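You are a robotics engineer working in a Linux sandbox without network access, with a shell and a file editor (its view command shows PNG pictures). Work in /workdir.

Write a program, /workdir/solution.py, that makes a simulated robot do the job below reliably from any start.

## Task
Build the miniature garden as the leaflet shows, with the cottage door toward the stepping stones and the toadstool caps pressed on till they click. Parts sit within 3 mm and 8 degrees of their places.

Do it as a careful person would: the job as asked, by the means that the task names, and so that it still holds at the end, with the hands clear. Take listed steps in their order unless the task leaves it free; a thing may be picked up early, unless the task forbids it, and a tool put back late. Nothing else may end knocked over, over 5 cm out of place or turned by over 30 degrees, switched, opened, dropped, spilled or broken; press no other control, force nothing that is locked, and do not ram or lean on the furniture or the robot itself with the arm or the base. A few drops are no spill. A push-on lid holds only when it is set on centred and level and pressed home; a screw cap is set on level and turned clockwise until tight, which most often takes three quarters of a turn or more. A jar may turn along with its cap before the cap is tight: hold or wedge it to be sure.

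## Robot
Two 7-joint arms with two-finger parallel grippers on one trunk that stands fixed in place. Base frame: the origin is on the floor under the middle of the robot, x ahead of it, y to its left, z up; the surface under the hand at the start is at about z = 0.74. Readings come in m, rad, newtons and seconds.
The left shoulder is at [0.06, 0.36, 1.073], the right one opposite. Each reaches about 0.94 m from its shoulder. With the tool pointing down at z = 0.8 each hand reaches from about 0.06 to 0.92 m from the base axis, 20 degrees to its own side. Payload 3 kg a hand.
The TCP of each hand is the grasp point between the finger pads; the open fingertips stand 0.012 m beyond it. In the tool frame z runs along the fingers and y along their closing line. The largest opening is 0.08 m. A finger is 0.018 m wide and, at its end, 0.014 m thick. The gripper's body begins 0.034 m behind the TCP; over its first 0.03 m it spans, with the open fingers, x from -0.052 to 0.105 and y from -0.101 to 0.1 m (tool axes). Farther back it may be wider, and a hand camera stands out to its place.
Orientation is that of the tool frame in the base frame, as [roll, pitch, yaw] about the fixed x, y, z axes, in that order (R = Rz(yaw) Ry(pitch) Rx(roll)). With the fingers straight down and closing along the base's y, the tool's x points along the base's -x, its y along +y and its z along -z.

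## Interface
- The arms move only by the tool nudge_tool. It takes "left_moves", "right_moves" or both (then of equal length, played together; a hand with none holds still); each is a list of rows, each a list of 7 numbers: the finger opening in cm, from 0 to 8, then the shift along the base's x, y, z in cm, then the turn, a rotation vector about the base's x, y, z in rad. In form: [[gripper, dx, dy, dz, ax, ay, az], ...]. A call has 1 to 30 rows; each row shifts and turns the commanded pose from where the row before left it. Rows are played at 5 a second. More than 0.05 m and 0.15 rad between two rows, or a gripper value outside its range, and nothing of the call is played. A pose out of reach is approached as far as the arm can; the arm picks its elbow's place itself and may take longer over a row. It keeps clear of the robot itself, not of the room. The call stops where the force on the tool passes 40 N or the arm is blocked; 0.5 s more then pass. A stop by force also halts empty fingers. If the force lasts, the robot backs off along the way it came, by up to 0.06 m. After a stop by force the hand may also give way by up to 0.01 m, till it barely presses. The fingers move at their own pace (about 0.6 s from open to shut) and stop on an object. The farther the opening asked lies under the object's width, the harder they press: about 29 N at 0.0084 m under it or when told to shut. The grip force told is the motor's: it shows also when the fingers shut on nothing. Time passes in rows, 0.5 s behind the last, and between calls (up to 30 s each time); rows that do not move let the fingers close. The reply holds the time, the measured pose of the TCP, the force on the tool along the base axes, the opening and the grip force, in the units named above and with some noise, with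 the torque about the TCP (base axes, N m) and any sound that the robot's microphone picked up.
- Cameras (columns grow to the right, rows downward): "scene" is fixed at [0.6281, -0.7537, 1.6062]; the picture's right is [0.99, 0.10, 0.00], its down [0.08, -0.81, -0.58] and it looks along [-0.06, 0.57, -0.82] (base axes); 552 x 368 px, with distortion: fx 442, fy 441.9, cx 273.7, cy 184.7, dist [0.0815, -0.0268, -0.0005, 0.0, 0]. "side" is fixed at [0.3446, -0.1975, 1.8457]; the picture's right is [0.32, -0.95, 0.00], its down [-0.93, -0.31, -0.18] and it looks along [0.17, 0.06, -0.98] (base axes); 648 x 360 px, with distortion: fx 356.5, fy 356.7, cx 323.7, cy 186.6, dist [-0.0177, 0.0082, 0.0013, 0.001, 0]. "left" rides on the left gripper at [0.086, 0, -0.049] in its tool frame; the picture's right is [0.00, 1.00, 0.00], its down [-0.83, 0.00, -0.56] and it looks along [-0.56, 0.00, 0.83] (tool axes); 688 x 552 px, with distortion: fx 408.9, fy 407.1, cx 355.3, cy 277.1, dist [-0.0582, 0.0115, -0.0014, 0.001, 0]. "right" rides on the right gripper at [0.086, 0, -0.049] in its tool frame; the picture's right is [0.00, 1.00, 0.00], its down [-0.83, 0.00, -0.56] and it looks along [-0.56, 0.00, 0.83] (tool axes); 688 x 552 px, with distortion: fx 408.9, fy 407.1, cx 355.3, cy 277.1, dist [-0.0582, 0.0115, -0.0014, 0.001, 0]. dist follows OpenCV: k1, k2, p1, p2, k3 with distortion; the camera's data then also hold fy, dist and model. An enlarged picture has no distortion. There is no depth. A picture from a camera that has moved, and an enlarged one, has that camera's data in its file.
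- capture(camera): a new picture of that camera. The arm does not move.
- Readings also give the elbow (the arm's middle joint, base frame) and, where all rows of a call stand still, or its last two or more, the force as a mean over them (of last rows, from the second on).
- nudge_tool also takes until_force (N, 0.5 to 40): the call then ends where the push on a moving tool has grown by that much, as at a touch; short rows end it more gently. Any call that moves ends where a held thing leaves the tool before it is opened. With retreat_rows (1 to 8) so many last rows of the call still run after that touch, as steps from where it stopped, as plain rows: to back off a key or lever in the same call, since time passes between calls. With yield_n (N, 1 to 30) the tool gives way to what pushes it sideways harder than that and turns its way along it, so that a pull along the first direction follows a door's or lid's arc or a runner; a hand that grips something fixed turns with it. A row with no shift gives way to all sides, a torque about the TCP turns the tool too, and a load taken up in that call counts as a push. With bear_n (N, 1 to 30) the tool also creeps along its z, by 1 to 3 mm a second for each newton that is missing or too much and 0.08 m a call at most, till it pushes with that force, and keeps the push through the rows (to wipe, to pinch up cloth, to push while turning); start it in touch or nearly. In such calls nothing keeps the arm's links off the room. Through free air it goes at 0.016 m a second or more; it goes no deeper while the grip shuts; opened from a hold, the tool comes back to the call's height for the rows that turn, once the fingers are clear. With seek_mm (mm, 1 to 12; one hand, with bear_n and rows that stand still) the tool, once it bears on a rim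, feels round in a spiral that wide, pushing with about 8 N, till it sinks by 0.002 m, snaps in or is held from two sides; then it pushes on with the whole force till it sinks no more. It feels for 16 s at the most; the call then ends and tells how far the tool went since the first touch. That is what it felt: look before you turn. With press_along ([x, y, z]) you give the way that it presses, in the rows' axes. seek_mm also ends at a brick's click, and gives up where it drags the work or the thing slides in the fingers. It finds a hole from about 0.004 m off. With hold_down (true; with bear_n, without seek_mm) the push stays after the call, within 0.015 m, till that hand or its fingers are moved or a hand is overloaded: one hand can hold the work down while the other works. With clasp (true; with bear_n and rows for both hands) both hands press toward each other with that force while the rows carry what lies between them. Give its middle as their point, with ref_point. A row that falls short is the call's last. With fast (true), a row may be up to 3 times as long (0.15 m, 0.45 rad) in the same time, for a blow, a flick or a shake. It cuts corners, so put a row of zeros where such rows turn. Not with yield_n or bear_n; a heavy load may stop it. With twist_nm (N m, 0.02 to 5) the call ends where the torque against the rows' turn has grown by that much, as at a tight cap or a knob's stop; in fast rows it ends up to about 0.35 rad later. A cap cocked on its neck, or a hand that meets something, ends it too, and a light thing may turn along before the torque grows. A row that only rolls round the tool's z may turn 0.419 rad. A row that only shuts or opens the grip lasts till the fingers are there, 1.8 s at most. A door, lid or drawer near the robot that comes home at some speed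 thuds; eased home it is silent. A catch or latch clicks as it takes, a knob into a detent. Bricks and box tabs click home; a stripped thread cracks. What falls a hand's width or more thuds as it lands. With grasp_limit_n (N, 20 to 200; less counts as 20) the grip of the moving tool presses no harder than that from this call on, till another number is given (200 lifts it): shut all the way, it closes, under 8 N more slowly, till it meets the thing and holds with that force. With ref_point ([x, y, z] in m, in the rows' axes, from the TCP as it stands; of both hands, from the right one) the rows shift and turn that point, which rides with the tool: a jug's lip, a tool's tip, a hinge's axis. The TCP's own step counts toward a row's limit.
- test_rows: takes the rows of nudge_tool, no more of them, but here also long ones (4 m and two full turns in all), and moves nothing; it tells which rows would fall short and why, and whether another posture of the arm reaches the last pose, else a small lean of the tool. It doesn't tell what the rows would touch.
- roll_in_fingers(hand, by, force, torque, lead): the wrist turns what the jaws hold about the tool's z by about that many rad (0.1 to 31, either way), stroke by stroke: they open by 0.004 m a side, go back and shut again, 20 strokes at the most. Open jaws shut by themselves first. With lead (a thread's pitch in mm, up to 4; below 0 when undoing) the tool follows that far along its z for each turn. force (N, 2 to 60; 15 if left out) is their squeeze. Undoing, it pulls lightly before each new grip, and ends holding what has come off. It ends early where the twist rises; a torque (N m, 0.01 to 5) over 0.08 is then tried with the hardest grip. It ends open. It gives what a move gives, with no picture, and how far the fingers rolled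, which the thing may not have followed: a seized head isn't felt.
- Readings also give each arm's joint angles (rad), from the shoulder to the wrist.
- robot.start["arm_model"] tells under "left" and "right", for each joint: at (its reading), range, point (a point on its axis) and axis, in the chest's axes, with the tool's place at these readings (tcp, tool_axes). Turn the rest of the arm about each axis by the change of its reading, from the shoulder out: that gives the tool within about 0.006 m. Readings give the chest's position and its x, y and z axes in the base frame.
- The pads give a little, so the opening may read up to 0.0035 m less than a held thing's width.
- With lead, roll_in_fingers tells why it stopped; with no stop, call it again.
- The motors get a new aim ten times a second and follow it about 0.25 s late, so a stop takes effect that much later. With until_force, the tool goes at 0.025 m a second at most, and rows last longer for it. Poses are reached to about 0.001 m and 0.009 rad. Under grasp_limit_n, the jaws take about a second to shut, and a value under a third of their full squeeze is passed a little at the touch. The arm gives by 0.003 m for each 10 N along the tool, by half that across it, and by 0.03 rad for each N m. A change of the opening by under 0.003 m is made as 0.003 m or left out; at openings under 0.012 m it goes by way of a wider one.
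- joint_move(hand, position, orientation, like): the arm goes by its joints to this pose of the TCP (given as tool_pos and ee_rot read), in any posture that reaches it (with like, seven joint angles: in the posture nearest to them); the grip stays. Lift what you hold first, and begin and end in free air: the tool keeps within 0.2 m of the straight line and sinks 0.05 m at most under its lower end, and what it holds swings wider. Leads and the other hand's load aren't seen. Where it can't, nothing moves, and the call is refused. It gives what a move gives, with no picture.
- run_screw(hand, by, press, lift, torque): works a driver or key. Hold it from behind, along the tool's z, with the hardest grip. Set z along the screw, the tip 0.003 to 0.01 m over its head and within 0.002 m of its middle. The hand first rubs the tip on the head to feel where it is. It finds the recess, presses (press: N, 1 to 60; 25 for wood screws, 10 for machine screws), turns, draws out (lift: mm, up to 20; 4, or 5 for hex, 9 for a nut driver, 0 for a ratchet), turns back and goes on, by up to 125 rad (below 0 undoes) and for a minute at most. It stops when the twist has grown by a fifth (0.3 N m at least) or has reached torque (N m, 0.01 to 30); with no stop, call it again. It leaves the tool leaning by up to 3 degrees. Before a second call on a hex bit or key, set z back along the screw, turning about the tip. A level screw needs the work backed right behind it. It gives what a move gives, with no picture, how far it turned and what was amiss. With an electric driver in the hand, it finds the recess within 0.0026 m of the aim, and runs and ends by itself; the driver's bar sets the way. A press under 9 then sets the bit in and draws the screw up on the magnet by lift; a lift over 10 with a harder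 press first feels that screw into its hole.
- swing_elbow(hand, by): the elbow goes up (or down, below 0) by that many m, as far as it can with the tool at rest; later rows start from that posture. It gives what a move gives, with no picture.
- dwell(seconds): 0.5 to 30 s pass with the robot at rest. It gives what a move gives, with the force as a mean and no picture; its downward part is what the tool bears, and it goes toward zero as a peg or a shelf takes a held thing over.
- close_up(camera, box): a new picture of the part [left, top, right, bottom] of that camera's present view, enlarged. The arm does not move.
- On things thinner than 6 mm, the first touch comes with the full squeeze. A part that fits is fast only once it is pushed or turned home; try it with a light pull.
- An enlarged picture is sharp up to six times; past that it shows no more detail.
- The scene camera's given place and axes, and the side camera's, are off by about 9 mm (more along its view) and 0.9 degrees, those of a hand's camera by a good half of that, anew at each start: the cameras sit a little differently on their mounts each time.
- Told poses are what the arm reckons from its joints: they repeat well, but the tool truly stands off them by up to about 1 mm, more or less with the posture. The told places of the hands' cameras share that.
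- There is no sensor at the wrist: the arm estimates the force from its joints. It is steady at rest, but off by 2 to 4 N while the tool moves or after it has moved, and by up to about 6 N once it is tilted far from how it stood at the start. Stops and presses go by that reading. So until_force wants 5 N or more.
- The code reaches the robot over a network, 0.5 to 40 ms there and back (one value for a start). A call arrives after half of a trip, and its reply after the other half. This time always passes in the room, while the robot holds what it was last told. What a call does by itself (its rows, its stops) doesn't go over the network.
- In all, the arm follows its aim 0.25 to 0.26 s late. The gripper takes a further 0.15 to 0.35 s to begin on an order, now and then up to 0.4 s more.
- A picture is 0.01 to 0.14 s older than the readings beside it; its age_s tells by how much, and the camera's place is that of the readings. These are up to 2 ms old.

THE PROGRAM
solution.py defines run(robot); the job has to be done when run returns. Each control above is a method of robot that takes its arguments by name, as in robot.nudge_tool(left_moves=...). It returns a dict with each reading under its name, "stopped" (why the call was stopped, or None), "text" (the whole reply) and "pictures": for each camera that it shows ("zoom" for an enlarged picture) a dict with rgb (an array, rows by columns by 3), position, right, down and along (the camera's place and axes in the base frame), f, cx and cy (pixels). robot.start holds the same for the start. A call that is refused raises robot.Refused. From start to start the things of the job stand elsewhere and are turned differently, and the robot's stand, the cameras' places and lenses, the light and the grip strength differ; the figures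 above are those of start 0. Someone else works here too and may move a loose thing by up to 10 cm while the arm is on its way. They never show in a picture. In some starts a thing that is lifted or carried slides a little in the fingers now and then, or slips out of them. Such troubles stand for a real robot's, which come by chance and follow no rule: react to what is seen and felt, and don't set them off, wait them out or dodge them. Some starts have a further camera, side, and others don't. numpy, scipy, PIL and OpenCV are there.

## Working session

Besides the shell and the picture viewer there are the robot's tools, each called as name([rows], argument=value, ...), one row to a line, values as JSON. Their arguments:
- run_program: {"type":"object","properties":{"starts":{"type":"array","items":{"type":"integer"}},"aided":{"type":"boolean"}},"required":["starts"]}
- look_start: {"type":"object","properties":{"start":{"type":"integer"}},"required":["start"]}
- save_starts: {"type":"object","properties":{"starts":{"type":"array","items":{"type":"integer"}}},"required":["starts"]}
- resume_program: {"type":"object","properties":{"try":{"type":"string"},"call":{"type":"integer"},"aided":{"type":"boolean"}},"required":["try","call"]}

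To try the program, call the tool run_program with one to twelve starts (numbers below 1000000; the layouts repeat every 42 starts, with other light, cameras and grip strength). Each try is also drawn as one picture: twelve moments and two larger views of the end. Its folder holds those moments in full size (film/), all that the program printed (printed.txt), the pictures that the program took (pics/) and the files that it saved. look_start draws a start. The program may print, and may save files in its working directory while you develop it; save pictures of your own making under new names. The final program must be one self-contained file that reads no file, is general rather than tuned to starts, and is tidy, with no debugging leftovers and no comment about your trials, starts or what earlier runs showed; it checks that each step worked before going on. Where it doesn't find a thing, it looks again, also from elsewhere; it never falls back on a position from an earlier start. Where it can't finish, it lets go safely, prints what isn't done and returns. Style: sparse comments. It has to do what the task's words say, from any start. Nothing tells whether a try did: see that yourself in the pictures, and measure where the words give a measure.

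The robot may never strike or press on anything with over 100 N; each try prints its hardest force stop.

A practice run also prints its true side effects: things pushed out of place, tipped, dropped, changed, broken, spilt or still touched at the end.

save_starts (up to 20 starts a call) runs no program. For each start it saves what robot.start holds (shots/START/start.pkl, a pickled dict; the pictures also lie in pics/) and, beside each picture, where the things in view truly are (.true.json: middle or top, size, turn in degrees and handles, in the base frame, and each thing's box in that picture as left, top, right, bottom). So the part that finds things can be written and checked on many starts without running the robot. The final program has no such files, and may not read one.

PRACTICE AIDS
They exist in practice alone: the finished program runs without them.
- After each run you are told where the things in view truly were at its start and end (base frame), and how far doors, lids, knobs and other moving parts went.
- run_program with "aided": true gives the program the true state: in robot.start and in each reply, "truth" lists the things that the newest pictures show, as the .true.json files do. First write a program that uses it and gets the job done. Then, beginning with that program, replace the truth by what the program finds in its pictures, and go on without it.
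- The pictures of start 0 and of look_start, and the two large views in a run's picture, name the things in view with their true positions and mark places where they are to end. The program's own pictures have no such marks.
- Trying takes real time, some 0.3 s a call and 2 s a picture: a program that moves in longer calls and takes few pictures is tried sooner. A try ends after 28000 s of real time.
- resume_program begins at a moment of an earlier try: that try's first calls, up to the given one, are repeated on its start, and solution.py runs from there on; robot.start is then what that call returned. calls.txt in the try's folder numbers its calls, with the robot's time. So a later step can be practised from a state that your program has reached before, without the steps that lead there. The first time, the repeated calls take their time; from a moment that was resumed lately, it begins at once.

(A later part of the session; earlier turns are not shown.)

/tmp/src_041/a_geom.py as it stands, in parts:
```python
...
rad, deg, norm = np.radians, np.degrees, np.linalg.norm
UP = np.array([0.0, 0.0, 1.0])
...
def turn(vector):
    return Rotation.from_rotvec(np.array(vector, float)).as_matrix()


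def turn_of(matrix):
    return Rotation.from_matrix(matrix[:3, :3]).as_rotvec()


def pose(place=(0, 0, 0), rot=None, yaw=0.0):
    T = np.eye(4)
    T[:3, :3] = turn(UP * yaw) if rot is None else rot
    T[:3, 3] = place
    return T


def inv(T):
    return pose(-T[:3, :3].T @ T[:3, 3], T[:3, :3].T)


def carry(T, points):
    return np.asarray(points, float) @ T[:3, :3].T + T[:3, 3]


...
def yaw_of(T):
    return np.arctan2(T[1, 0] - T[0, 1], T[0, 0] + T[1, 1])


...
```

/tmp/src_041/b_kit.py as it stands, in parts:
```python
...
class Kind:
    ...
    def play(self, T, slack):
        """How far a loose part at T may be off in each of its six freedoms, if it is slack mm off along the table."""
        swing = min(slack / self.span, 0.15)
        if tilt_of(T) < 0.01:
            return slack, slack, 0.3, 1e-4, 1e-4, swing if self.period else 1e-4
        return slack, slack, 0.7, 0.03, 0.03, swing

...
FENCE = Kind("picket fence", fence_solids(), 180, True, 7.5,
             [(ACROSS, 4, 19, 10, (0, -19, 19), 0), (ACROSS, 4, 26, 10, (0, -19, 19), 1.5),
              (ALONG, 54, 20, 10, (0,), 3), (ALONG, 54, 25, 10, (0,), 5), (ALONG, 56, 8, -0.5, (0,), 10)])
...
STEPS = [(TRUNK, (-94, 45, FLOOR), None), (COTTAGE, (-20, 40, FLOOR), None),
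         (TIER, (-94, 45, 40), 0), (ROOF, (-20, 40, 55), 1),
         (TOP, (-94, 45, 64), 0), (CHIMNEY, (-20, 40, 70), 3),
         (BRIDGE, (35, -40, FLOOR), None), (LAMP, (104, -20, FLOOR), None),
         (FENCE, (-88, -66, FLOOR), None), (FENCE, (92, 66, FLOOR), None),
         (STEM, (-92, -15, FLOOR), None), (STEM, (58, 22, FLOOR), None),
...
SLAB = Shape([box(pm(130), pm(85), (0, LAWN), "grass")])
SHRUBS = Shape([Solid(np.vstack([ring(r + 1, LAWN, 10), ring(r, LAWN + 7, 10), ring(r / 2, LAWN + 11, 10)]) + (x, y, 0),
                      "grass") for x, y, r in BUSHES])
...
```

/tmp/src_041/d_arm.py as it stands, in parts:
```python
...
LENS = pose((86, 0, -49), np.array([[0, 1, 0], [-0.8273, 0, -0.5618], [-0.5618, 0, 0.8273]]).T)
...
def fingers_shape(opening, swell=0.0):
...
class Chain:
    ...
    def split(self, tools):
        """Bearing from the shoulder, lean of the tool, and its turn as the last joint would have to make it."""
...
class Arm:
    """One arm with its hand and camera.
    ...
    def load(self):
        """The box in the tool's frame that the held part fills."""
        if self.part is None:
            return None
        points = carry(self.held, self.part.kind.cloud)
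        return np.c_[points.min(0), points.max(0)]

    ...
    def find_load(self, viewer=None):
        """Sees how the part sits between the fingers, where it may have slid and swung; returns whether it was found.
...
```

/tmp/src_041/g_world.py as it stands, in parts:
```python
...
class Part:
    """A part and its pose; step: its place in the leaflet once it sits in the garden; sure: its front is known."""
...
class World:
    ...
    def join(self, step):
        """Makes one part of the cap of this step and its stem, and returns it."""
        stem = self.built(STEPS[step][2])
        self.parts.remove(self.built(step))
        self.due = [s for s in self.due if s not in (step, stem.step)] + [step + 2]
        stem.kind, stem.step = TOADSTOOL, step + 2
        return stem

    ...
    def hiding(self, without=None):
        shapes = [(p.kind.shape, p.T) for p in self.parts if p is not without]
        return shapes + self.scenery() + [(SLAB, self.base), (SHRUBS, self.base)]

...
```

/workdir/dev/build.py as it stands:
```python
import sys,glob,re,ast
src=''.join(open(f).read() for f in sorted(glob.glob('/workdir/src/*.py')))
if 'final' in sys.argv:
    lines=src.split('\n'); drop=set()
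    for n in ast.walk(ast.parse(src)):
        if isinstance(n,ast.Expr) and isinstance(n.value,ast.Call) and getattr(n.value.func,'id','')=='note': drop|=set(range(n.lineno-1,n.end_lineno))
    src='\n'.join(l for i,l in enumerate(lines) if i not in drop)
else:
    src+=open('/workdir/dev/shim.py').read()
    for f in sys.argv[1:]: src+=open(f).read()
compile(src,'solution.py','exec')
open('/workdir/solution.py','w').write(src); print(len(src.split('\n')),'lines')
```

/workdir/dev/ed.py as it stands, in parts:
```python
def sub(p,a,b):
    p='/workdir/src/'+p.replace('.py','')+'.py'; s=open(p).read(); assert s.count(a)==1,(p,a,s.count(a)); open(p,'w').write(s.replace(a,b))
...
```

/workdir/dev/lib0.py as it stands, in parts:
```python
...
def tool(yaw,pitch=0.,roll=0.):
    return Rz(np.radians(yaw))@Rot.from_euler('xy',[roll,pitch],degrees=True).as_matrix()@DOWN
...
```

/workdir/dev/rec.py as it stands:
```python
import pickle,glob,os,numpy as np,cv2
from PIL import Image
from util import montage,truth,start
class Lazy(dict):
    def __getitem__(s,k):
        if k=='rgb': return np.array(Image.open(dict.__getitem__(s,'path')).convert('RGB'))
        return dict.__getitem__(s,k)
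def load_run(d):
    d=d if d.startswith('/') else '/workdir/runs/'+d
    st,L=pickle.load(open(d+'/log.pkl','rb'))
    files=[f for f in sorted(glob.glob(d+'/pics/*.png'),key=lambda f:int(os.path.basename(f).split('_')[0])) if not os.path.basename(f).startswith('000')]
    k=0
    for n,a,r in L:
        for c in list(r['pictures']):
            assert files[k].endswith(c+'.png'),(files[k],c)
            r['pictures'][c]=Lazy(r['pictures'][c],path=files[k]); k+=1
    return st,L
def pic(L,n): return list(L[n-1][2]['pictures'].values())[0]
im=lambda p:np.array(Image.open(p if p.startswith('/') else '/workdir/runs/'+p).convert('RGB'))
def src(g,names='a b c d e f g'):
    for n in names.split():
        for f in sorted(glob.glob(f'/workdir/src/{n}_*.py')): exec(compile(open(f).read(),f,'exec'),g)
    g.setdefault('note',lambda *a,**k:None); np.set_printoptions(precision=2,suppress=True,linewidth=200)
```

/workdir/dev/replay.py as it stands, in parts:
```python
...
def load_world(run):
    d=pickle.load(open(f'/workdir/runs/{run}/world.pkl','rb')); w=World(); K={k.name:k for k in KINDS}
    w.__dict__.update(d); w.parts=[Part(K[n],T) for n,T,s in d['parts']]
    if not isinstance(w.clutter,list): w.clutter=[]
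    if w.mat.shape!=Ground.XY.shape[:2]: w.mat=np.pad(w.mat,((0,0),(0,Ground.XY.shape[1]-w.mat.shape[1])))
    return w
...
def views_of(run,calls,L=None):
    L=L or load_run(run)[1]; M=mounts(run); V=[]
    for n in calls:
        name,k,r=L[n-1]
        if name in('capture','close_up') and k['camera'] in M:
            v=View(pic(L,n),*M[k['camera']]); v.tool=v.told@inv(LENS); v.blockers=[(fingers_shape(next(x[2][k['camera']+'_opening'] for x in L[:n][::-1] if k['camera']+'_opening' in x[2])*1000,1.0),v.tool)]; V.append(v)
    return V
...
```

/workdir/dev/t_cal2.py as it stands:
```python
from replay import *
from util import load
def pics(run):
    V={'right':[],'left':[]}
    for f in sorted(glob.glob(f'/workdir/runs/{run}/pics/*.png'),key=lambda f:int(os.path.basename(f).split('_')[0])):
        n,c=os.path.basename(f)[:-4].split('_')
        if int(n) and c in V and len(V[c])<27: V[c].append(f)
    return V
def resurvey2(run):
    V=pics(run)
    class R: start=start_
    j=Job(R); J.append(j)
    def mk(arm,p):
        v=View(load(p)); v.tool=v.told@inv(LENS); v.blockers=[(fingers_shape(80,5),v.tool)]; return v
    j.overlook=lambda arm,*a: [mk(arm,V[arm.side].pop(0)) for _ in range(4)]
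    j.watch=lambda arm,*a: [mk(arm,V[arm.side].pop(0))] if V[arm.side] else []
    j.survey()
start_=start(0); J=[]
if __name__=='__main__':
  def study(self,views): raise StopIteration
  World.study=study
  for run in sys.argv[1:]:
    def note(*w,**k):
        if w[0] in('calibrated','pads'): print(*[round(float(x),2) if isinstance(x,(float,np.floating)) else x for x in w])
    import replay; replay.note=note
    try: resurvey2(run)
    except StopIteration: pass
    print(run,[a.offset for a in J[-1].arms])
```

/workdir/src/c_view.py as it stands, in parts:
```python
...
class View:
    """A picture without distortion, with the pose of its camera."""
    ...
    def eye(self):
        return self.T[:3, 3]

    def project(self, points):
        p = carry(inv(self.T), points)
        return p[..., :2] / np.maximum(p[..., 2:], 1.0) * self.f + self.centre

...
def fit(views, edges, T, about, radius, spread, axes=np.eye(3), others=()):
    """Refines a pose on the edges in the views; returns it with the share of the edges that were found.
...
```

View /tmp/m.png

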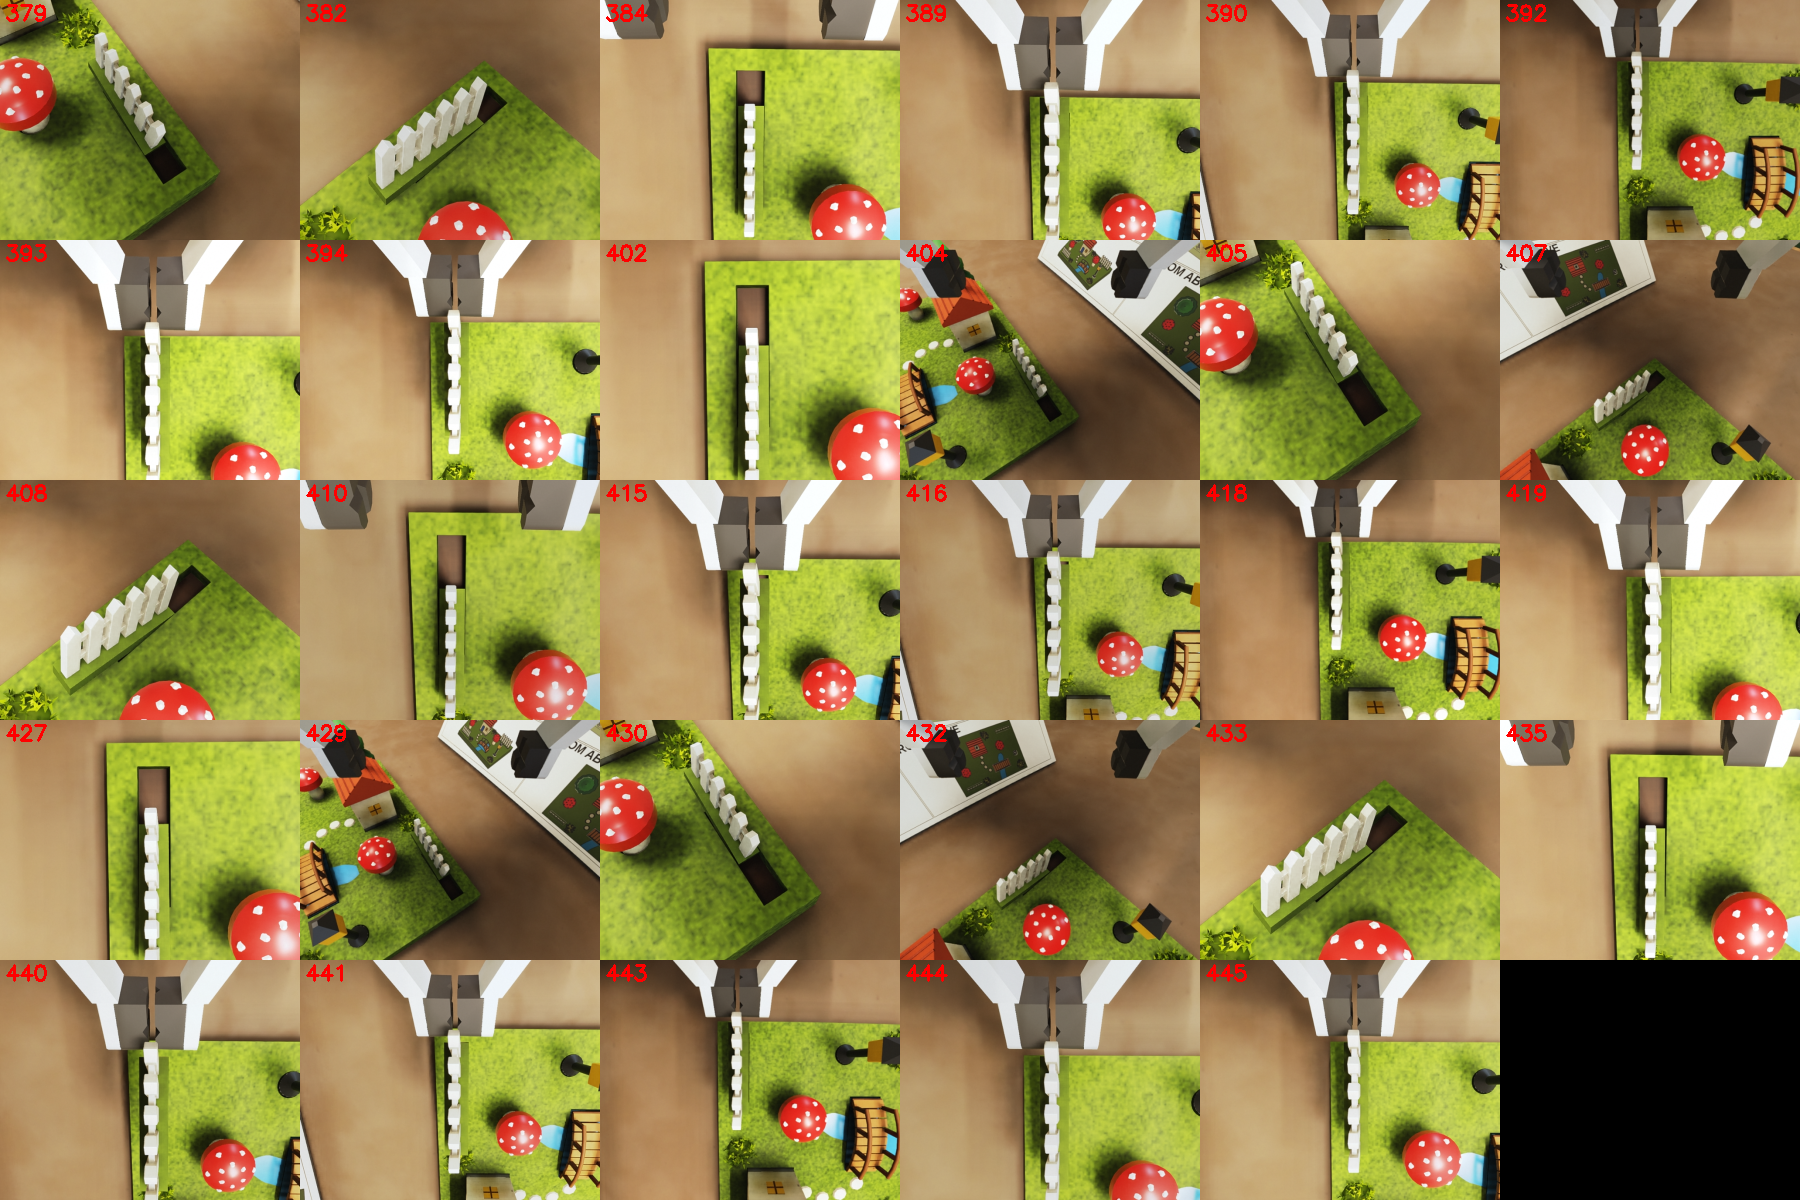

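```bash
cd /workdir/dev; cat > t_alias.py <<'EOF'
from t_cal2 import *
import replay
run=sys.argv[1]
def note(*w,**k): pass
replay.note=note
resurvey2(run); j=J[-1]; w=j.world
print([(p.T[:3,3],round(deg(yaw_of(p.T)))) for p in w.parts if p.kind is FENCE])
pickle.dump(([(a.side,a.mount,a.offset,a.tint) for a in j.arms],w.base,[p.T for p in w.parts if p.kind is FENCE]),open(f'/tmp/al_{run}.pkl','wb'))
EOF
time python3 t_alias.py 043_start154; sed -n '/    def hiding(/,/^    def refit/p' ../src/g_world.py | head -50; grep -n "refit(\|FENCE" ../src/[c-h]*.py | cut -c1-170; sed -n '/^class Kind/,/def play/p' ../src/b_kit.py | tail -22; grep -n -A4 "def around" ../src/*.py; head -c 600 ../runs/043_start154/pics/150_*.json
```

```text
[(array([ 753.43, -295.42,  739.92]), 13), (array([ 394.26, -295.  ,  739.6 ]), 130)]
    def hiding(self, without=None):
        shapes = [(p.kind.shape, p.T) for p in self.parts if p is not without]
        return shapes + self.scenery() + [(SLAB, self.base), (SHRUBS, self.base)]

    def over_base(self, points, margin):
        return (abs(carry(inv(self.base), points)[..., :2]) < SLAB.high[:2] + margin).all(-1)

    def hue_share(self, part, views, T):
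        return hue_share(views, part.kind, T, self.hiding(part))

    def refit(self, part, views, spread):
../src/g_world.py:72:    def refit(self, part, views, spread):
../src/g_world.py:144:        for kind in (TOADSTOOL, CAP, ROOF, TIER, TOP, BRIDGE, TRUNK, FENCE, COTTAGE, LAMP, STEM, CHIMNEY):
../src/h_job.py:310:        if world.refit(part, views, part.kind.play(part.T, 2.5)) < (0.6 if world.was_refuted(part) < 2 else 0.45):
../src/h_job.py:440:            seen = world.refit(support, [arm.look(support.around(4))], support.kind.play(np.eye(4), 0.7)) > 0.6
../src/h_job.py:521:        if world.refit(part, views, (0.8, 0.8, 0.5, 0.015, 0.015, 0.03 * spin)) > 0.7 and world.in_place(part):
../src/h_job.py:529:                fits.append((world.refit(part, views, spread) - 0.05 * any(lean), part.T))
    period: the turn after which it looks the same (0: round); keyed: whether its turn matters in the garden.
    entry: how far it sinks from first touch to its seat.
    grips: (directions of the closing line in degrees, width, height of the pads, least height of the fingertips,
    shifts across, penalty).
    """

    def __init__(self, name, solids, period, keyed, entry, grips):
        self.name, self.shape, self.keyed, self.entry, self.grips = name, Shape(solids), keyed, entry, grips
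        self.period = rad(period)
        self.cloud = skin(self.shape, 4.0)
        self.span = norm(self.shape.points[:, :2], axis=1).max()
        cells = np.mgrid[tuple(slice(a + 0.7, b, 1.5) for a, b in zip(self.shape.low, self.shape.high))].reshape(3, -1).T
        self.weight = cells[self.shape.distance(cells) < 0].mean(0)
        self.tipping = np.arctan2(self.shape.points[self.shape.points[:, 2] < 0.1, 1].max(), self.weight[2])

    def edges(self, eye):
        return outline(self.shape, eye, 0.8)

    def bounds(self, margin):
        return np.c_[self.shape.low - margin, self.shape.high + margin]

    def play(self, T, slack):
../src/g_world.py:14:    def around(self, margin):
../src/g_world.py-15-        return carry(self.T, corners([self.kind.bounds(margin)]))
../src/g_world.py-16-
../src/g_world.py-17-
../src/g_world.py-18-class World:
real	1m16.143s
user	1m32.900s
sys	0m0.893s
head: cannot open '../runs/043_start154/pics/150_*.json' for reading: No such file or directory
```

```bash
cd /workdir/dev; cat > t_alias2.py <<'EOF'
from t_cal2 import *
run='043_start154'; A,base,F=pickle.load(open(f'/tmp/al_{run}.pkl','rb')); A={a[0]:a[1:] for a in A}
calls=[l.split() for l in open(f'/workdir/runs/{run}/calls.txt')]
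pc=[int(c[0]) for c in calls if c[3] in('capture','close_up')]
files=dict(zip(pc,[f for f in sorted(glob.glob(f'/workdir/runs/{run}/pics/*.png'),key=lambda f:int(os.path.basename(f).split('_')[0])) if not os.path.basename(f).startswith('000')]))
def view(n,opening=40,side='right'):
    v=View(load(files[n]),*A[side][:2]); v.tool=v.told@inv(LENS); v.tint=A[side][2]; v.blockers=[(fingers_shape(opening,1.0),v.tool)]; return v
others=[(SLAB,base),(SHRUBS,base)]
def row(label,views,T,spread,oth=others):
    out=[]
    for k in (-2,-1,0,1,2):
        G=T@pose((9.6*k,0,0)); t=time.time(); U,s=fit(views,FENCE.edges,G,G[:3,3],FENCE.shape.radius,spread,others=oth)
        o=inv(T)@U; out.append('%+d: %.2f x%.1f z%.1f t%.0f'%(k,s,o[0,3],o[2,3],deg(turn_of(o)[1])))
    print(label,' | '.join(out),round(time.time()-t,2))
if __name__=='__main__':
    seat=base@pose(STEPS[9][1]); seat0=base@pose(STEPS[8][1]); print(seat[:3,3],deg(yaw_of(seat)))
    row('226 pre',[view(226)],F[1],FENCE.play(F[1],2.5))
    row('246 pre',[view(246)],F[0],FENCE.play(F[0],2.5))
    row('243 good',[view(243,20)],seat0,(0.8,0.8,0.5,.015,.015,.03))
    row('264 bad',[view(264,20)],seat,(0.8,0.8,0.5,.015,.015,.03))
    for ns in ((264,),(379,382),(384,),(402,),(405,408),(410,),(430,433),(456,459)):
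        for lean in (0,-.15,.15): row(f'{ns} {lean}',[view(n,80 if len(ns)>1 else 30) for n in ns],seat@pose(UP*4*(lean!=0),turn((0,lean,0))),(1,1,1,.07,.07,.15))
    for n in (246,251,252,255,256,389,390):
        v=view(n,3); T=F[0] if n<253 else seat; print(n,(inv(T)@v.tool)[:3,3],(inv(T)@v.tool)[:3,2])
EOF
time python3 t_alias2.py
```

```text
[ 671.39 -172.62  750.  ] -90.00786470710919
226 pre -2: 0.68 x-19.6 z0.1 t-0 | -1: 0.79 x-10.0 z0.2 t-0 | +0: 0.91 x-0.4 z0.3 t-0 | +1: 0.91 x-0.4 z0.3 t-0 | +2: 0.59 x18.8 z0.1 t-0 0.25
246 pre -2: 0.64 x-19.2 z0.1 t0 | -1: 0.73 x-9.7 z0.1 t0 | +0: 0.83 x-0.2 z0.3 t0 | +1: 0.76 x9.5 z0.1 t-0 | +2: 0.66 x19.2 z0.1 t-0 0.35
243 good -2: 0.83 x-19.1 z0.4 t-0 | -1: 0.84 x-9.6 z0.5 t0 | +0: 0.92 x-0.0 z0.4 t0 | +1: 0.83 x9.5 z0.3 t0 | +2: 0.82 x19.2 z0.3 t0 0.18
264 bad -2: 0.67 x-19.4 z0.5 t-1 | -1: 0.78 x-9.8 z0.6 t1 | +0: 0.75 x0.3 z0.6 t-0 | +1: 0.66 x9.6 z0.4 t0 | +2: 0.66 x18.5 z0.2 t-0 0.21
(264,) 0 -2: 0.70 x-19.0 z1.8 t0 | -1: 0.79 x-10.0 z1.8 t1 | +0: 0.76 x0.2 z1.8 t0 | +1: 0.68 x9.6 z1.0 t-1 | +2: 0.58 x19.1 z0.6 t-0 0.28
(264,) -0.15 -2: 0.66 x-19.5 z1.1 t-0 | -1: 0.73 x-9.7 z1.3 t2 | +0: 0.76 x0.9 z1.7 t-3 | +1: 0.72 x9.9 z0.5 t-2 | +2: 0.63 x19.3 z0.1 t-0 0.32
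(264,) 0.15 -2: 0.70 x-19.7 z0.3 t1 | -1: 0.69 x-10.0 z0.0 t1 | +0: 0.65 x-0.4 z0.1 t1 | +1: 0.70 x9.6 z0.0 t7 | +2: 0.54 x19.0 z0.2 t1 0.26
(379, 382) 0 -2: 0.52 x-19.7 z0.5 t-2 | -1: 0.55 x-10.2 z0.4 t-2 | +0: 0.54 x-0.7 z0.1 t-3 | +1: 0.53 x8.9 z0.1 t-3 | +2: 0.49 x19.0 z0.4 t-2 0.65
(379, 382) -0.15 -2: 0.53 x-19.2 z0.3 t-3 | -1: 0.55 x-9.4 z0.5 t-3 | +0: 0.59 x0.4 z0.7 t-4 | +1: 0.53 x9.6 z0.6 t-3 | +2: 0.48 x19.2 z-0.4 t1 0.7
(379, 382) 0.15 -2: 0.87 x-17.0 z-0.7 t4 | -1: 0.74 x-8.5 z-0.6 t6 | +0: 0.65 x0.4 z-0.1 t5 | +1: 0.52 x9.9 z-0.2 t-1 | +2: 0.46 x18.6 z0.0 t-1 0.75
(384,) 0 -2: 0.61 x-19.2 z1.5 t0 | -1: 0.65 x-10.0 z0.5 t-8 | +0: 0.61 x0.4 z1.9 t0 | +1: 0.58 x10.0 z0.9 t-2 | +2: 0.51 x19.1 z0.1 t-6 0.3
(384,) -0.15 -2: 0.71 x-18.7 z-0.6 t-1 | -1: 0.67 x-9.8 z0.3 t-6 | +0: 0.69 x0.9 z0.6 t1 | +1: 0.60 x10.2 z1.0 t5 | +2: 0.50 x19.6 z0.1 t-0 0.29
(384,) 0.15 -2: 0.78 x-18.2 z-0.3 t6 | -1: 0.65 x-9.3 z-0.3 t1 | +0: 0.63 x-0.2 z0.4 t-3 | +1: 0.56 x9.1 z0.3 t-3 | +2: 0.47 x18.8 z0.3 t-3 0.33
(402,) 0 -2: 0.64 x-18.9 z1.1 t-1 | -1: 0.61 x-9.6 z1.8 t-0 | +0: 0.62 x0.3 z0.6 t-1 | +1: 0.54 x9.5 z1.0 t-0 | +2: 0.57 x19.2 z0.1 t-1 0.26
(402,) -0.15 -2: 0.65 x-20.1 z0.4 t-5 | -1: 0.62 x-10.1 z0.5 t-8 | +0: 0.63 x0.2 z0.5 t3 | +1: 0.59 x9.3 z0.2 t-0 | +2: 0.57 x18.8 z0.8 t4 0.38
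(402,) 0.15 -2: 0.70 x-19.7 z0.1 t-1 | -1: 0.72 x-10.1 z0.4 t-2 | +0: 0.57 x-0.4 z0.3 t1 | +1: 0.59 x9.3 z-0.5 t5 | +2: 0.56 x19.6 z1.1 t-0 0.33
(405, 408) 0 -2: 0.53 x-19.7 z0.1 t3 | -1: 0.55 x-10.0 z0.3 t-2 | +0: 0.54 x-0.1 z-0.3 t2 | +1: 0.54 x9.6 z-0.2 t1 | +2: 0.51 x19.2 z-0.5 t0 0.78
(405, 408) -0.15 -2: 0.49 x-18.6 z-0.0 t-0 | -1: 0.54 x-9.9 z0.4 t-3 | +0: 0.56 x0.1 z0.3 t-1 | +1: 0.53 x9.6 z-0.0 t1 | +2: 0.48 x19.2 z0.2 t-1 0.7
(405, 408) 0.15 -2: 0.56 x-19.7 z-0.1 t-2 | -1: 0.57 x-10.0 z-0.3 t-3 | +0: 0.55 x-0.5 z-0.9 t-4 | +1: 0.53 x9.4 z-0.5 t-4 | +2: 0.48 x19.5 z0.0 t-3 0.73
(410,) 0 -2: 0.61 x-19.3 z0.5 t1 | -1: 0.61 x-9.2 z1.3 t-1 | +0: 0.64 x0.9 z0.9 t-0 | +1: 0.63 x10.1 z0.9 t1 | +2: 0.52 x19.2 z0.8 t-1 0.29
(410,) -0.15 -2: 0.65 x-18.7 z1.1 t-6 | -1: 0.66 x-9.3 z0.4 t-6 | +0: 0.65 x0.1 z1.1 t0 | +1: 0.59 x9.9 z1.0 t-1 | +2: 0.57 x18.3 z0.5 t-6 0.3
(410,) 0.15 -2: 0.81 x-19.2 z0.8 t-1 | -1: 0.75 x-10.1 z0.9 t-0 | +0: 0.65 x0.1 z1.0 t-1 | +1: 0.59 x9.3 z1.5 t-1 | +2: 0.52 x19.0 z0.4 t-2 0.28
(430, 433) 0 -2: 0.52 x-19.6 z-0.3 t2 | -1: 0.53 x-9.7 z-0.3 t1 | +0: 0.55 x0.1 z-0.3 t1 | +1: 0.51 x9.2 z0.1 t4 | +2: 0.47 x19.2 z-0.2 t2 0.8
(430, 433) -0.15 -2: 0.52 x-19.3 z-0.1 t-3 | -1: 0.53 x-9.9 z0.4 t3 | +0: 0.51 x-0.0 z0.1 t-1 | +1: 0.52 x9.5 z-0.2 t0 | +2: 0.48 x19.1 z-0.3 t-3 0.79
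(430, 433) 0.15 -2: 0.59 x-19.9 z-0.3 t-2 | -1: 0.59 x-10.2 z-0.2 t-2 | +0: 0.57 x-0.3 z-0.5 t-2 | +1: 0.53 x9.3 z0.0 t-3 | +2: 0.49 x19.3 z-0.2 t-4 0.67
(456, 459) 0 -2: 0.51 x-19.1 z-0.1 t1 | -1: 0.52 x-9.9 z-0.1 t2 | +0: 0.53 x0.1 z-0.9 t0 | +1: 0.52 x9.3 z0.4 t3 | +2: 0.48 x19.3 z-0.6 t0 0.66
(456, 459) -0.15 -2: 0.47 x-19.3 z0.1 t-0 | -1: 0.51 x-9.5 z0.2 t-4 | +0: 0.51 x-0.2 z0.2 t-1 | +1: 0.51 x9.6 z-0.2 t-2 | +2: 0.48 x18.9 z0.0 t-0 0.69
(456, 459) 0.15 -2: 0.59 x-19.9 z0.8 t-1 | -1: 0.60 x-10.1 z-0.1 t-2 | +0: 0.58 x-0.3 z0.1 t-2 | +1: 0.54 x9.4 z0.6 t-1 | +2: 0.49 x19.5 z-0.7 t-4 0.58
246 [ 18.13   0.45 100.88] [ 0. -0. -1.]
251 [ 18.45   0.6  100.64] [ 0. -0. -1.]
252 [ 18.48   0.69 100.55] [ 0. -0. -1.]
255 [42.63  0.88 76.35] [-0.64 -0.02 -0.77]
256 [42.64  0.89 76.45] [-0.64 -0.02 -0.77]
389 [52.61  0.75 83.34] [-0.79 -0.01 -0.62]
390 [52.51  0.67 83.24] [-0.79 -0.01 -0.62]
real	1m8.004s
user	1m32.363s
sys	0m0.346s
```

```bash
cd /workdir/dev; grep -n -A32 "^def grasps_of" ../src/e_plan.py | cut -c1-190; cat > /tmp/e4.py <<'EOF'
from ed import sub
sub('c_view','''def anchored(views, lens, mount):
''','''def count_pickets(views, T, share, others=()):
    """The best of a fence's fit and those one or two pickets farther along, which look nearly the same."""
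    fits = [(T, share + 0.02)]
    for k in (-2, -1, 1, 2) if share > 0.6 else ():
        guess = T @ pose((k * PICKET, 0, 0))
        fits.append(fit(views, FENCE.edges, guess, guess[:3, 3], FENCE.span, (0.6, 0.6, 0.6, 0.02, 0.02, 0.02), others=others))
    note("pickets", np.array([f[1] for f in fits]))
    best = max(fits, key=lambda result: result[1])
    return (T, share) if best is fits[0] else best


def anchored(views, lens, mount):
''')
sub('b_kit','(np.arange(6) - 2.5) * 9.6]','(np.arange(6) - 2.5) * PICKET]')
sub('b_kit','HOLES = [','PICKET = 9.6\nHOLES = [')
sub('g_world','''        share *= min(0.5 + 1.25 * self.hue_share''','''        if part.kind is FENCE:
            T, share = count_pickets(views, T, share, self.hiding(part))
        share *= min(0.5 + 1.25 * self.hue_share''')
sub('d_arm','''            share, held = far if far[0] > max(near[0] + 0.03, 0.72) else near
''','''            share, held = far if far[0] > max(near[0] + 0.03, 0.72) else near
            if kind is FENCE:
                T, share = count_pickets([view], self.tool @ held, share)
                held = inv(self.tool) @ T
''')
EOF
cp /tmp/e4.py e4.py; python3 e4.py; sed -n 1,12p ../src/b_kit.py
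cat > t_alias3.py <<'EOF'
from t_alias2 import *
import replay
def note(*w,**k):
    if w[0] in('pickets','held'): print('   ',*w)
replay.note=note
class R: start=start_
arm=Arm(R,'right'); seat=base@pose(STEPS[9][1])
def load_(ns,held):
    vs=[view(n,3) for n in ns]; arm.tool,arm.held,arm.opening,arm.part=vs[0].tool,held,3,Part(FENCE,np.eye(4)); arm.look=lambda *_:vs.pop(0) if len(vs)>1 else vs[0]
    print(ns); arm.find_load(); print('    tool in part',inv(arm.held)[:3,3],inv(arm.held)[:3,2]); return arm.held
for h in (22.6,29.6):
    t=view(246).tool; t=pose(carry(F[0],(19,0,h)),t[:3,:3]); held=load_((251,252),inv(t)@F[0]); held=load_((255,256),held)
    print('  implied offset at seat',(inv(seat)@view(255).tool@held)[:3,3])
t=view(226).tool; print('226',(inv(F[1])@t)[:3,3],(inv(F[1])@t)[:3,2])
EOF
time python3 t_alias3.py
```

```text
105:def grasps_of(room, part):
106-    """The grasps with the pads flat on the part that keep the fingertips off what it stands or lies on."""
107-    found, lies = [], tilt_of(part.T) > LEANING
108-    for directions, width, height, lowest, shifts, penalty in part.kind.grips:
109-        level = [d for d in directions if abs(part.T[2, :2] @ (np.cos(rad(d)), np.sin(rad(d)))) < (0.15 if lies else 0.36)]
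110-        for direction, pitch, shift in itertools.product(level, range(-180, 180, 5 if lies else 10), shifts):
111-            R = hand_rot(rad(direction - 90), rad(pitch))
112-            slant = deg(np.arccos(np.clip(-part.T[2, :3] @ R[:, 2], -1, 1)))
113-            if slant < 65:
114-                pads = turn(UP * rad(direction - 90)) @ (shift, 0, max(height, lowest + sunk(rad(pitch))))
115-                cost = penalty + (slant / 25) ** 2 + slant / 30 + abs(shift) / 20 + 10 * abs(part.T[2, :3] @ R[:, 1])
116-                family = (width, height, pitch, shift, direction % round(deg(part.kind.period)) if part.kind.keyed else 0)
117-                grasp = Grasp(pose(pads - PAD_AHEAD * R[:, 2], R), width, cost, family)
118-                lift = max(0, 1.7 - room.gap([part.T @ grasp.tool], grasp.opening)[0])
119-                grasp.tool = shifted(grasp.tool, lift * part.T[2, :3])
120-                if lift < 9 and box_distance(carry(inv(grasp.tool), part.kind.cloud).T, BODY).min() > 4:
121-                    found.append(grasp)
122-    return found
123-
124-
125-def pinches_of(room, chain, part, rng):
126-    """Level grasps from any side, off the middle too, for a part that stands where no proper grasp fits.
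127-
128-    They are drawn by chance, then round after round near the best so far of each direction; gives costs and grasps.
129-    """
130-    kind, points = part.kind, carry(part.T, part.kind.cloud)
131-    floor, top = points[:, 2].min(), points[:, 2].max()
132-    low, high = np.array([(-7, 7), (-0.8, 1.2), (-5, 5), (-2, 2), (-0.3, 1), *[pm(0.35)] * 3]).T
133-    draws, best = rng.uniform(low, high, (20000, 8)), {}
134-    for spread in (1, 1, 1, 0.7, 0.5, 0.3, 0.3):
135-        yaw, pitch, shift, aside, height = draws[:, :5].T
136-        lowest = floor + sunk(pitch) + 2
137-        pads = carry(part.T, kind.shape.middle + draws[:, 5:] * (kind.shape.high - kind.shape.low))


# ---------------------------------------------------------------- the kit

LAWN, FLOOR = 17.0, 10.0
PICKET = 9.6
HOLES = [(-94, 45), (-92, -15), (58, 22), (104, -20)]
SLOTS = [(-20, 40, 49, 41), (35, -40, 67, 27), (-88, -66, 57, 13), (92, 66, 57, 13)]
STONES = [(-20, 8), (-26, -8), (-22, -24), (-12, -39)]
BUSHES = [(22, 68, 12), (-41, -69, 12), (108, -64, 15)]


(251, 252)
    pickets [0.82 0.79 0.9  0.83 0.69]
    held [-24.56   1.3   26.68] [ -1.95 -46.46   1.46] tilt 46.474614315178 0.8969390116020458 right
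    tool in part [31.88  0.7  37.99] [-0.72 -0.04 -0.69]
(255, 256)
    held [-0.64 -0.45  0.28] [ 0.58 -0.78 -0.43] tilt 7.282153653209721 0.884756657727882 right
    tool in part [32.15  0.7  38.21] [-0.73 -0.03 -0.68]
  implied offset at seat [15.54  0.89 34.39]
(251, 252)
    pickets [0.84 0.77 0.85 0.77 0.69]
    held [-25.03   1.54  23.75] [ -2.08 -42.89   1.27] tilt 42.91354982206674 0.8450006797047676 right
    tool in part [31.89  0.67 43.2 ] [-0.68 -0.04 -0.73]
(255, 256)
    pickets [0.82 0.7  0.79 0.75 0.75]
    held [ 0.11 -0.55 -0.14] [ 0.57  0.12 -0.46] tilt 2.9356049293584214 0.79884901902004 right
    tool in part [31.77  0.73 43.08] [-0.68 -0.03 -0.73]
  implied offset at seat [12.97  0.95 31.79]
226 [-44.44   0.28  84.76] [ 0.77 -0.   -0.64]
real	0m29.123s
user	0m42.157s
sys	0m0.335s
```

```bash
cd /workdir/dev; cat > t_alias4.py <<'EOF'
from replay import *
import replay,re
P=[]
def note(*w,**k):
    if w[0]=='pickets': P.append(w[1])
replay.note=note
t0=time.time(); out=[]
runs=[f.split('/')[-2] for f in sorted(glob.glob('/workdir/runs/0[34]*/log.pkl'))][::-1][int(sys.argv[1])::2]
for run in runs:
    if time.time()-t0>100: break
    try:
        L=load_run(run)[1]; w=load_world(run); lines=[l for l in open(f'/workdir/runs/{run}/notes.txt')]
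    except Exception as e: continue
    loose=[p.T for p in w.parts if p.kind is FENCE]; step=0; res=[]
    for l in lines:
        if ' STEP ' in l: step=int(l.split()[2])
        if ' refit picket fence' not in l: continue
        n=int(l.split()[0]); xyz=np.array(re.findall(r'\[([^\]]*)\]',l)[0].split(),float); share=float(l.split()[-1])
        c=[(T,None) for T in loose]+[(w.base@pose(STEPS[s][1]),s) for s in (8,9)]
        T,s=min(c,key=lambda c:norm(c[0][:3,3]-xyz))
        if norm(T[:3,3]-xyz)>2.5 or share<.6: continue
        T=pose(xyz,T[:3,:3]); final=step>=13
        if final:
            cl=[k for k in range(max(1,n-40),n+1) if L[k-1][0]=='close_up']; V=views_of(run,cl,L)
            V=[v for v in V if norm(v.project(carry(T,FENCE.shape.middle))-v.size/2)<70 and v.f*60/norm(v.eye-T[:3,3])>200][-3:]
        else: V=views_of(run,[n],L)
        oth=[(SLAB,w.base),(SHRUBS,w.base)]+[(STEPS[k][0].shape,w.base@pose(STEPS[k][1])) for k in range(14 if final else 8) if k!=s]
        if not V: continue
        T,sh=fit(V,FENCE.edges,T,T[:3,3],30,(.8,.8,.5,.015,.015,.03),others=oth); P.clear(); count_pickets(V,T,sh,oth)
        if len(P[0])>1: res.append('%s%.2f/%+.2f'%('F' if final else 'L' if s is None else 'B',sh,sh-P[0][1:].max()))
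    print(run,*res,flush=True)
EOF
(OMP_NUM_THREADS=1 python3 t_alias4.py 0 > /tmp/a0 2>&1 &  OMP_NUM_THREADS=1 python3 t_alias4.py 1 > /tmp/a1 2>&1; wait); cat /tmp/a0 /tmp/a1
```

```text
042_start190 L0.97/+0.12 B0.97/+0.09 L0.85/+0.09 B0.83/+0.04 F0.95/+0.07 F0.92/+0.10
032_start84 L0.84/+0.18 B0.95/+0.14 L0.87/+0.12 L0.91/+0.14 B0.80/+0.05 B0.97/+0.13 B0.96/+0.14
032_start36 L0.91/+0.13 L0.94/+0.12 L0.90/+0.06 L0.93/+0.12 B0.96/+0.16 L0.93/+0.12 L0.80/+0.09 B0.93/+0.01 B0.96/+0.08 B0.96/+0.13
032_start2 L0.95/+0.22 B0.97/+0.10 L0.95/+0.20 B0.84/+0.05 B0.98/+0.11 B0.96/+0.10
032_start14 L0.82/+0.13 B0.85/+0.12 L0.92/+0.14 B0.88/+0.04 B0.95/+0.15
031_start85 L0.97/+0.13 B0.97/+0.07 L0.96/+0.15 B0.97/+0.10 F0.90/+0.06 F0.91/+0.11
031_start41 L0.97/+0.09 B0.96/+0.08 L0.88/+0.10 B0.87/+0.09 F0.95/+0.06 F0.96/+0.12
031_start34 L0.96/+0.09 B0.96/+0.06 L0.92/+0.09 B0.94/+0.07 F0.84/+0.06 F0.84/+0.07
030_start41 L0.86/+0.06 L0.92/+0.09 L0.87/+0.09 L0.91/+0.06 L0.95/+0.10
037_start129
032_start54 L0.97/+0.15 L0.96/+0.11 B0.85/+0.02 B0.93/+0.08 B0.78/+0.03 B0.97/+0.09
032_start35 L0.96/+0.15
032_start17 L0.96/+0.17 L0.97/+0.15 B0.98/+0.12 B0.95/+0.07 B0.95/+0.14 B0.96/+0.14
032_start13 L0.95/+0.10 L0.96/+0.12 B0.97/+0.07 B0.98/+0.15 B0.97/+0.01
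031_start83 L0.96/+0.07 B0.97/+0.07 L0.97/+0.14 B0.96/+0.11 F0.97/+0.08 F0.95/+0.11
031_start36 L0.91/+0.12 L0.92/+0.11 L0.95/+0.08 B0.96/+0.07 L0.93/+0.12 L0.95/+0.08 B0.93/+0.01 B0.92/+0.01 B0.97/+0.10 F0.91/+0.07 F0.86/+0.08
031_start23 L0.96/+0.12 B0.95/+0.09 L0.95/+0.15 B0.97/+0.08 B0.95/+0.13 F0.83/+0.05 F0.94/+0.10
030_start35 L0.98/+0.11 L0.86/+0.10 L0.96/+0.12
```

```bash
cd /workdir; python3 dev/ends.py <<'EOF'
153: 571 -168 752 -112; 616 -165 776 -112; 521 -185 768 -112; 543 -61 768 68; 597 -279 768 -112; 649 -98 784 -88; 592 -77 767 117; 569 -231 767 104; 514 -257 783 -112; 616 -166 810 68; 617 -166 829 -112; 649 -98 792 158; 648 -98 825 -122; 592 -77 788 -103; 569 -231 788 -111
155: 656 -201 752 -85; 694 -178 776 -84; 619 -239 768 95; 582 -119 768 -85; 730 -286 768 -85; 692 -103 784 -121; 632 -110 767 49; 683 -257 767 -44; 645 -306 783 -175; 694 -178 810 -84; 694 -178 829 -174; 693 -102 792 127; 692 -103 825 -115; 632 -110 788 -110; 683 -257 788 -82
156: 664 -118 752 -91; 704 -99 776 -91; 623 -152 768 -91; 599 -29 768 -91; 729 -211 768 89; 711 -24 784 -120; 685 -175 767 143; 650 -25 767 9; 643 -221 783 179; 704 -99 810 89; 705 -99 829 89; 710 -25 792 90; 710 -24 825 -81; 685 -175 788 -61; 650 -25 788 77
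157: 668 -159 752 -91; 709 -140 776 -91; 627 -193 768 89; 732 -253 768 89; 605 -69 768 89; 716 -66 784 -137; 689 -218 767 175; 656 -66 767 0; 646 -263 783 -1; 710 -140 810 -91; 709 -140 829 179; 716 -67 792 88; 716 -66 825 19; 656 -66 788 -53; 689 -218 788 140
158: 596 -167 752 -82; 633 -142 776 -82; 561 -208 768 98; 518 -90 768 -82; 675 -249 768 98; 627 -68 784 -107; 568 -79 767 33; 626 -222 767 44; 590 -273 783 -82; 633 -142 810 98; 633 -142 829 -172; 627 -68 792 -142; 627 -68 825 -112; 568 -79 788 -18; 626 -222 788 -160
159: 586 -182 752 178; 605 -222 776 178; 552 -140 768 178; 492 -244 768 -3; 677 -119 768 178; 678 -230 784 -143; 679 -170 767 -144; 527 -201 767 102; 483 -157 783 -2; 606 -222 810 -2; 606 -222 829 178; 678 -230 792 -156; 678 -230 825 -122; 679 -170 788 43; 527 -201 788 7
160: 501 -281 752 -1; 482 -241 776 -1; 535 -322 768 179; 593 -216 768 -1; 412 -346 768 179; 408 -235 784 -83; 559 -260 767 -77; 409 -294 767 -15; 604 -303 783 -91; 482 -240 810 -1; 482 -240 829 179; 408 -234 792 179; 407 -234 825 139; 559 -260 788 48; 409 -294 788 -173
161: 709 -11 752 180; 729 -51 776 180; 675 29 768 -180; 617 -76 768 0; 798 55 768 180; 804 -56 784 -51; 651 -33 767 -104; 802 4 767 131; 605 9 783 1; 730 -52 810 180; 730 -52 829 0; 804 -56 792 -50; 804 -56 825 -170; 651 -33 788 134; 802 4 788 -80
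162: 564 -175 752 -94; 605 -158 776 -94; 521 -207 768 86; 622 -272 768 -94; 505 -83 768 85; 616 -85 784 -97; 556 -82 767 107; 581 -234 767 -106; 536 -277 783 175; 605 -158 810 86; 605 -158 829 -4; 616 -85 792 -163; 616 -85 825 56; 556 -82 788 171; 581 -234 788 -119
163: 655 -30 752 -90; 695 -10 776 -90; 615 -65 768 -90; 721 -122 768 90; 589 59 768 90; 701 64 784 -96; 677 -88 767 -50; 640 62 767 -154; 636 -134 783 -90; 696 -10 810 -90; 696 -10 829 0; 700 64 792 -99; 701 64 825 80; 677 -88 788 -148; 640 62 788 -28
164: 428 8 752 163; 435 -36 776 163; 406 56 768 163; 532 44 768 163; 322 -28 768 163; 505 -63 784 -91; 366 4 767 81; 521 -5 767 -138; 335 58 783 -108; 435 -36 810 163; 435 -36 829 163; 505 -64 792 -88; 506 -63 825 34; 366 4 788 -21; 521 -5 788 173
EOF
python3 dev/build.py final; python3 dev/lint.py; cp solution.py /tmp/final_044.py; rm -rf /tmp/src_044; cp -r src /tmp/src_044; diff /tmp/final_041.py solution.py
```

```text
153 seats 14 xy 2.1 (chimney) z 0.0 yaw 0.0
155 seats 14 xy 1.5 (tier) z 0.0 yaw 1.0
156 seats 14 xy 1.4 (stem) z 0.0 yaw 0.0
157 seats 14 xy 1.8 (tier) z 0.0 yaw 0.0
158 seats 14 xy 1.1 (stem) z 0.0 yaw 0.0
159 seats 14 xy 1.6 (roof) z 0.0 yaw 1.0
160 seats 14 xy 1.3 (fence) z 0.0 yaw 0.0
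161 seats 14 xy 1.4 (roof) z 0.0 yaw 1.0
162 seats 14 xy 1.6 (fence) z 0.0 yaw 1.0
163 seats 14 xy 1.0 (trunk) z 0.0 yaw 0.0
164 seats 14 xy 1.5 (tier) z 0.0 yaw 1.0
2279 lines
attrs never read set()
long lines [] False []
152a153
> PICKET = 9.6
207c208
<                for x in (np.arange(6) - 2.5) * 9.6]
---
>                for x in (np.arange(6) - 2.5) * PICKET]
545a547,556
> def count_pickets(views, T, share, others=()):
>     """The best of a fence's fit and those one or two pickets farther along, which look nearly the same."""
>     fits = [(T, share + 0.02)]
>     for k in (-2, -1, 1, 2) if share > 0.6 else ():
>         guess = T @ pose((k * PICKET, 0, 0))
>         fits.append(fit(views, FENCE.edges, guess, guess[:3, 3], FENCE.span, (0.6, 0.6, 0.6, 0.02, 0.02, 0.02), others=others))
>     best = max(fits, key=lambda result: result[1])
>     return (T, share) if best is fits[0] else best
> 
> 
888a900,902
>             if kind is FENCE:
>                 T, share = count_pickets([view], self.tool @ held, share)
>                 held = inv(self.tool) @ T
1501a1516,1517
>         if part.kind is FENCE:
>             T, share = count_pickets(views, T, share, self.hiding(part))
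```

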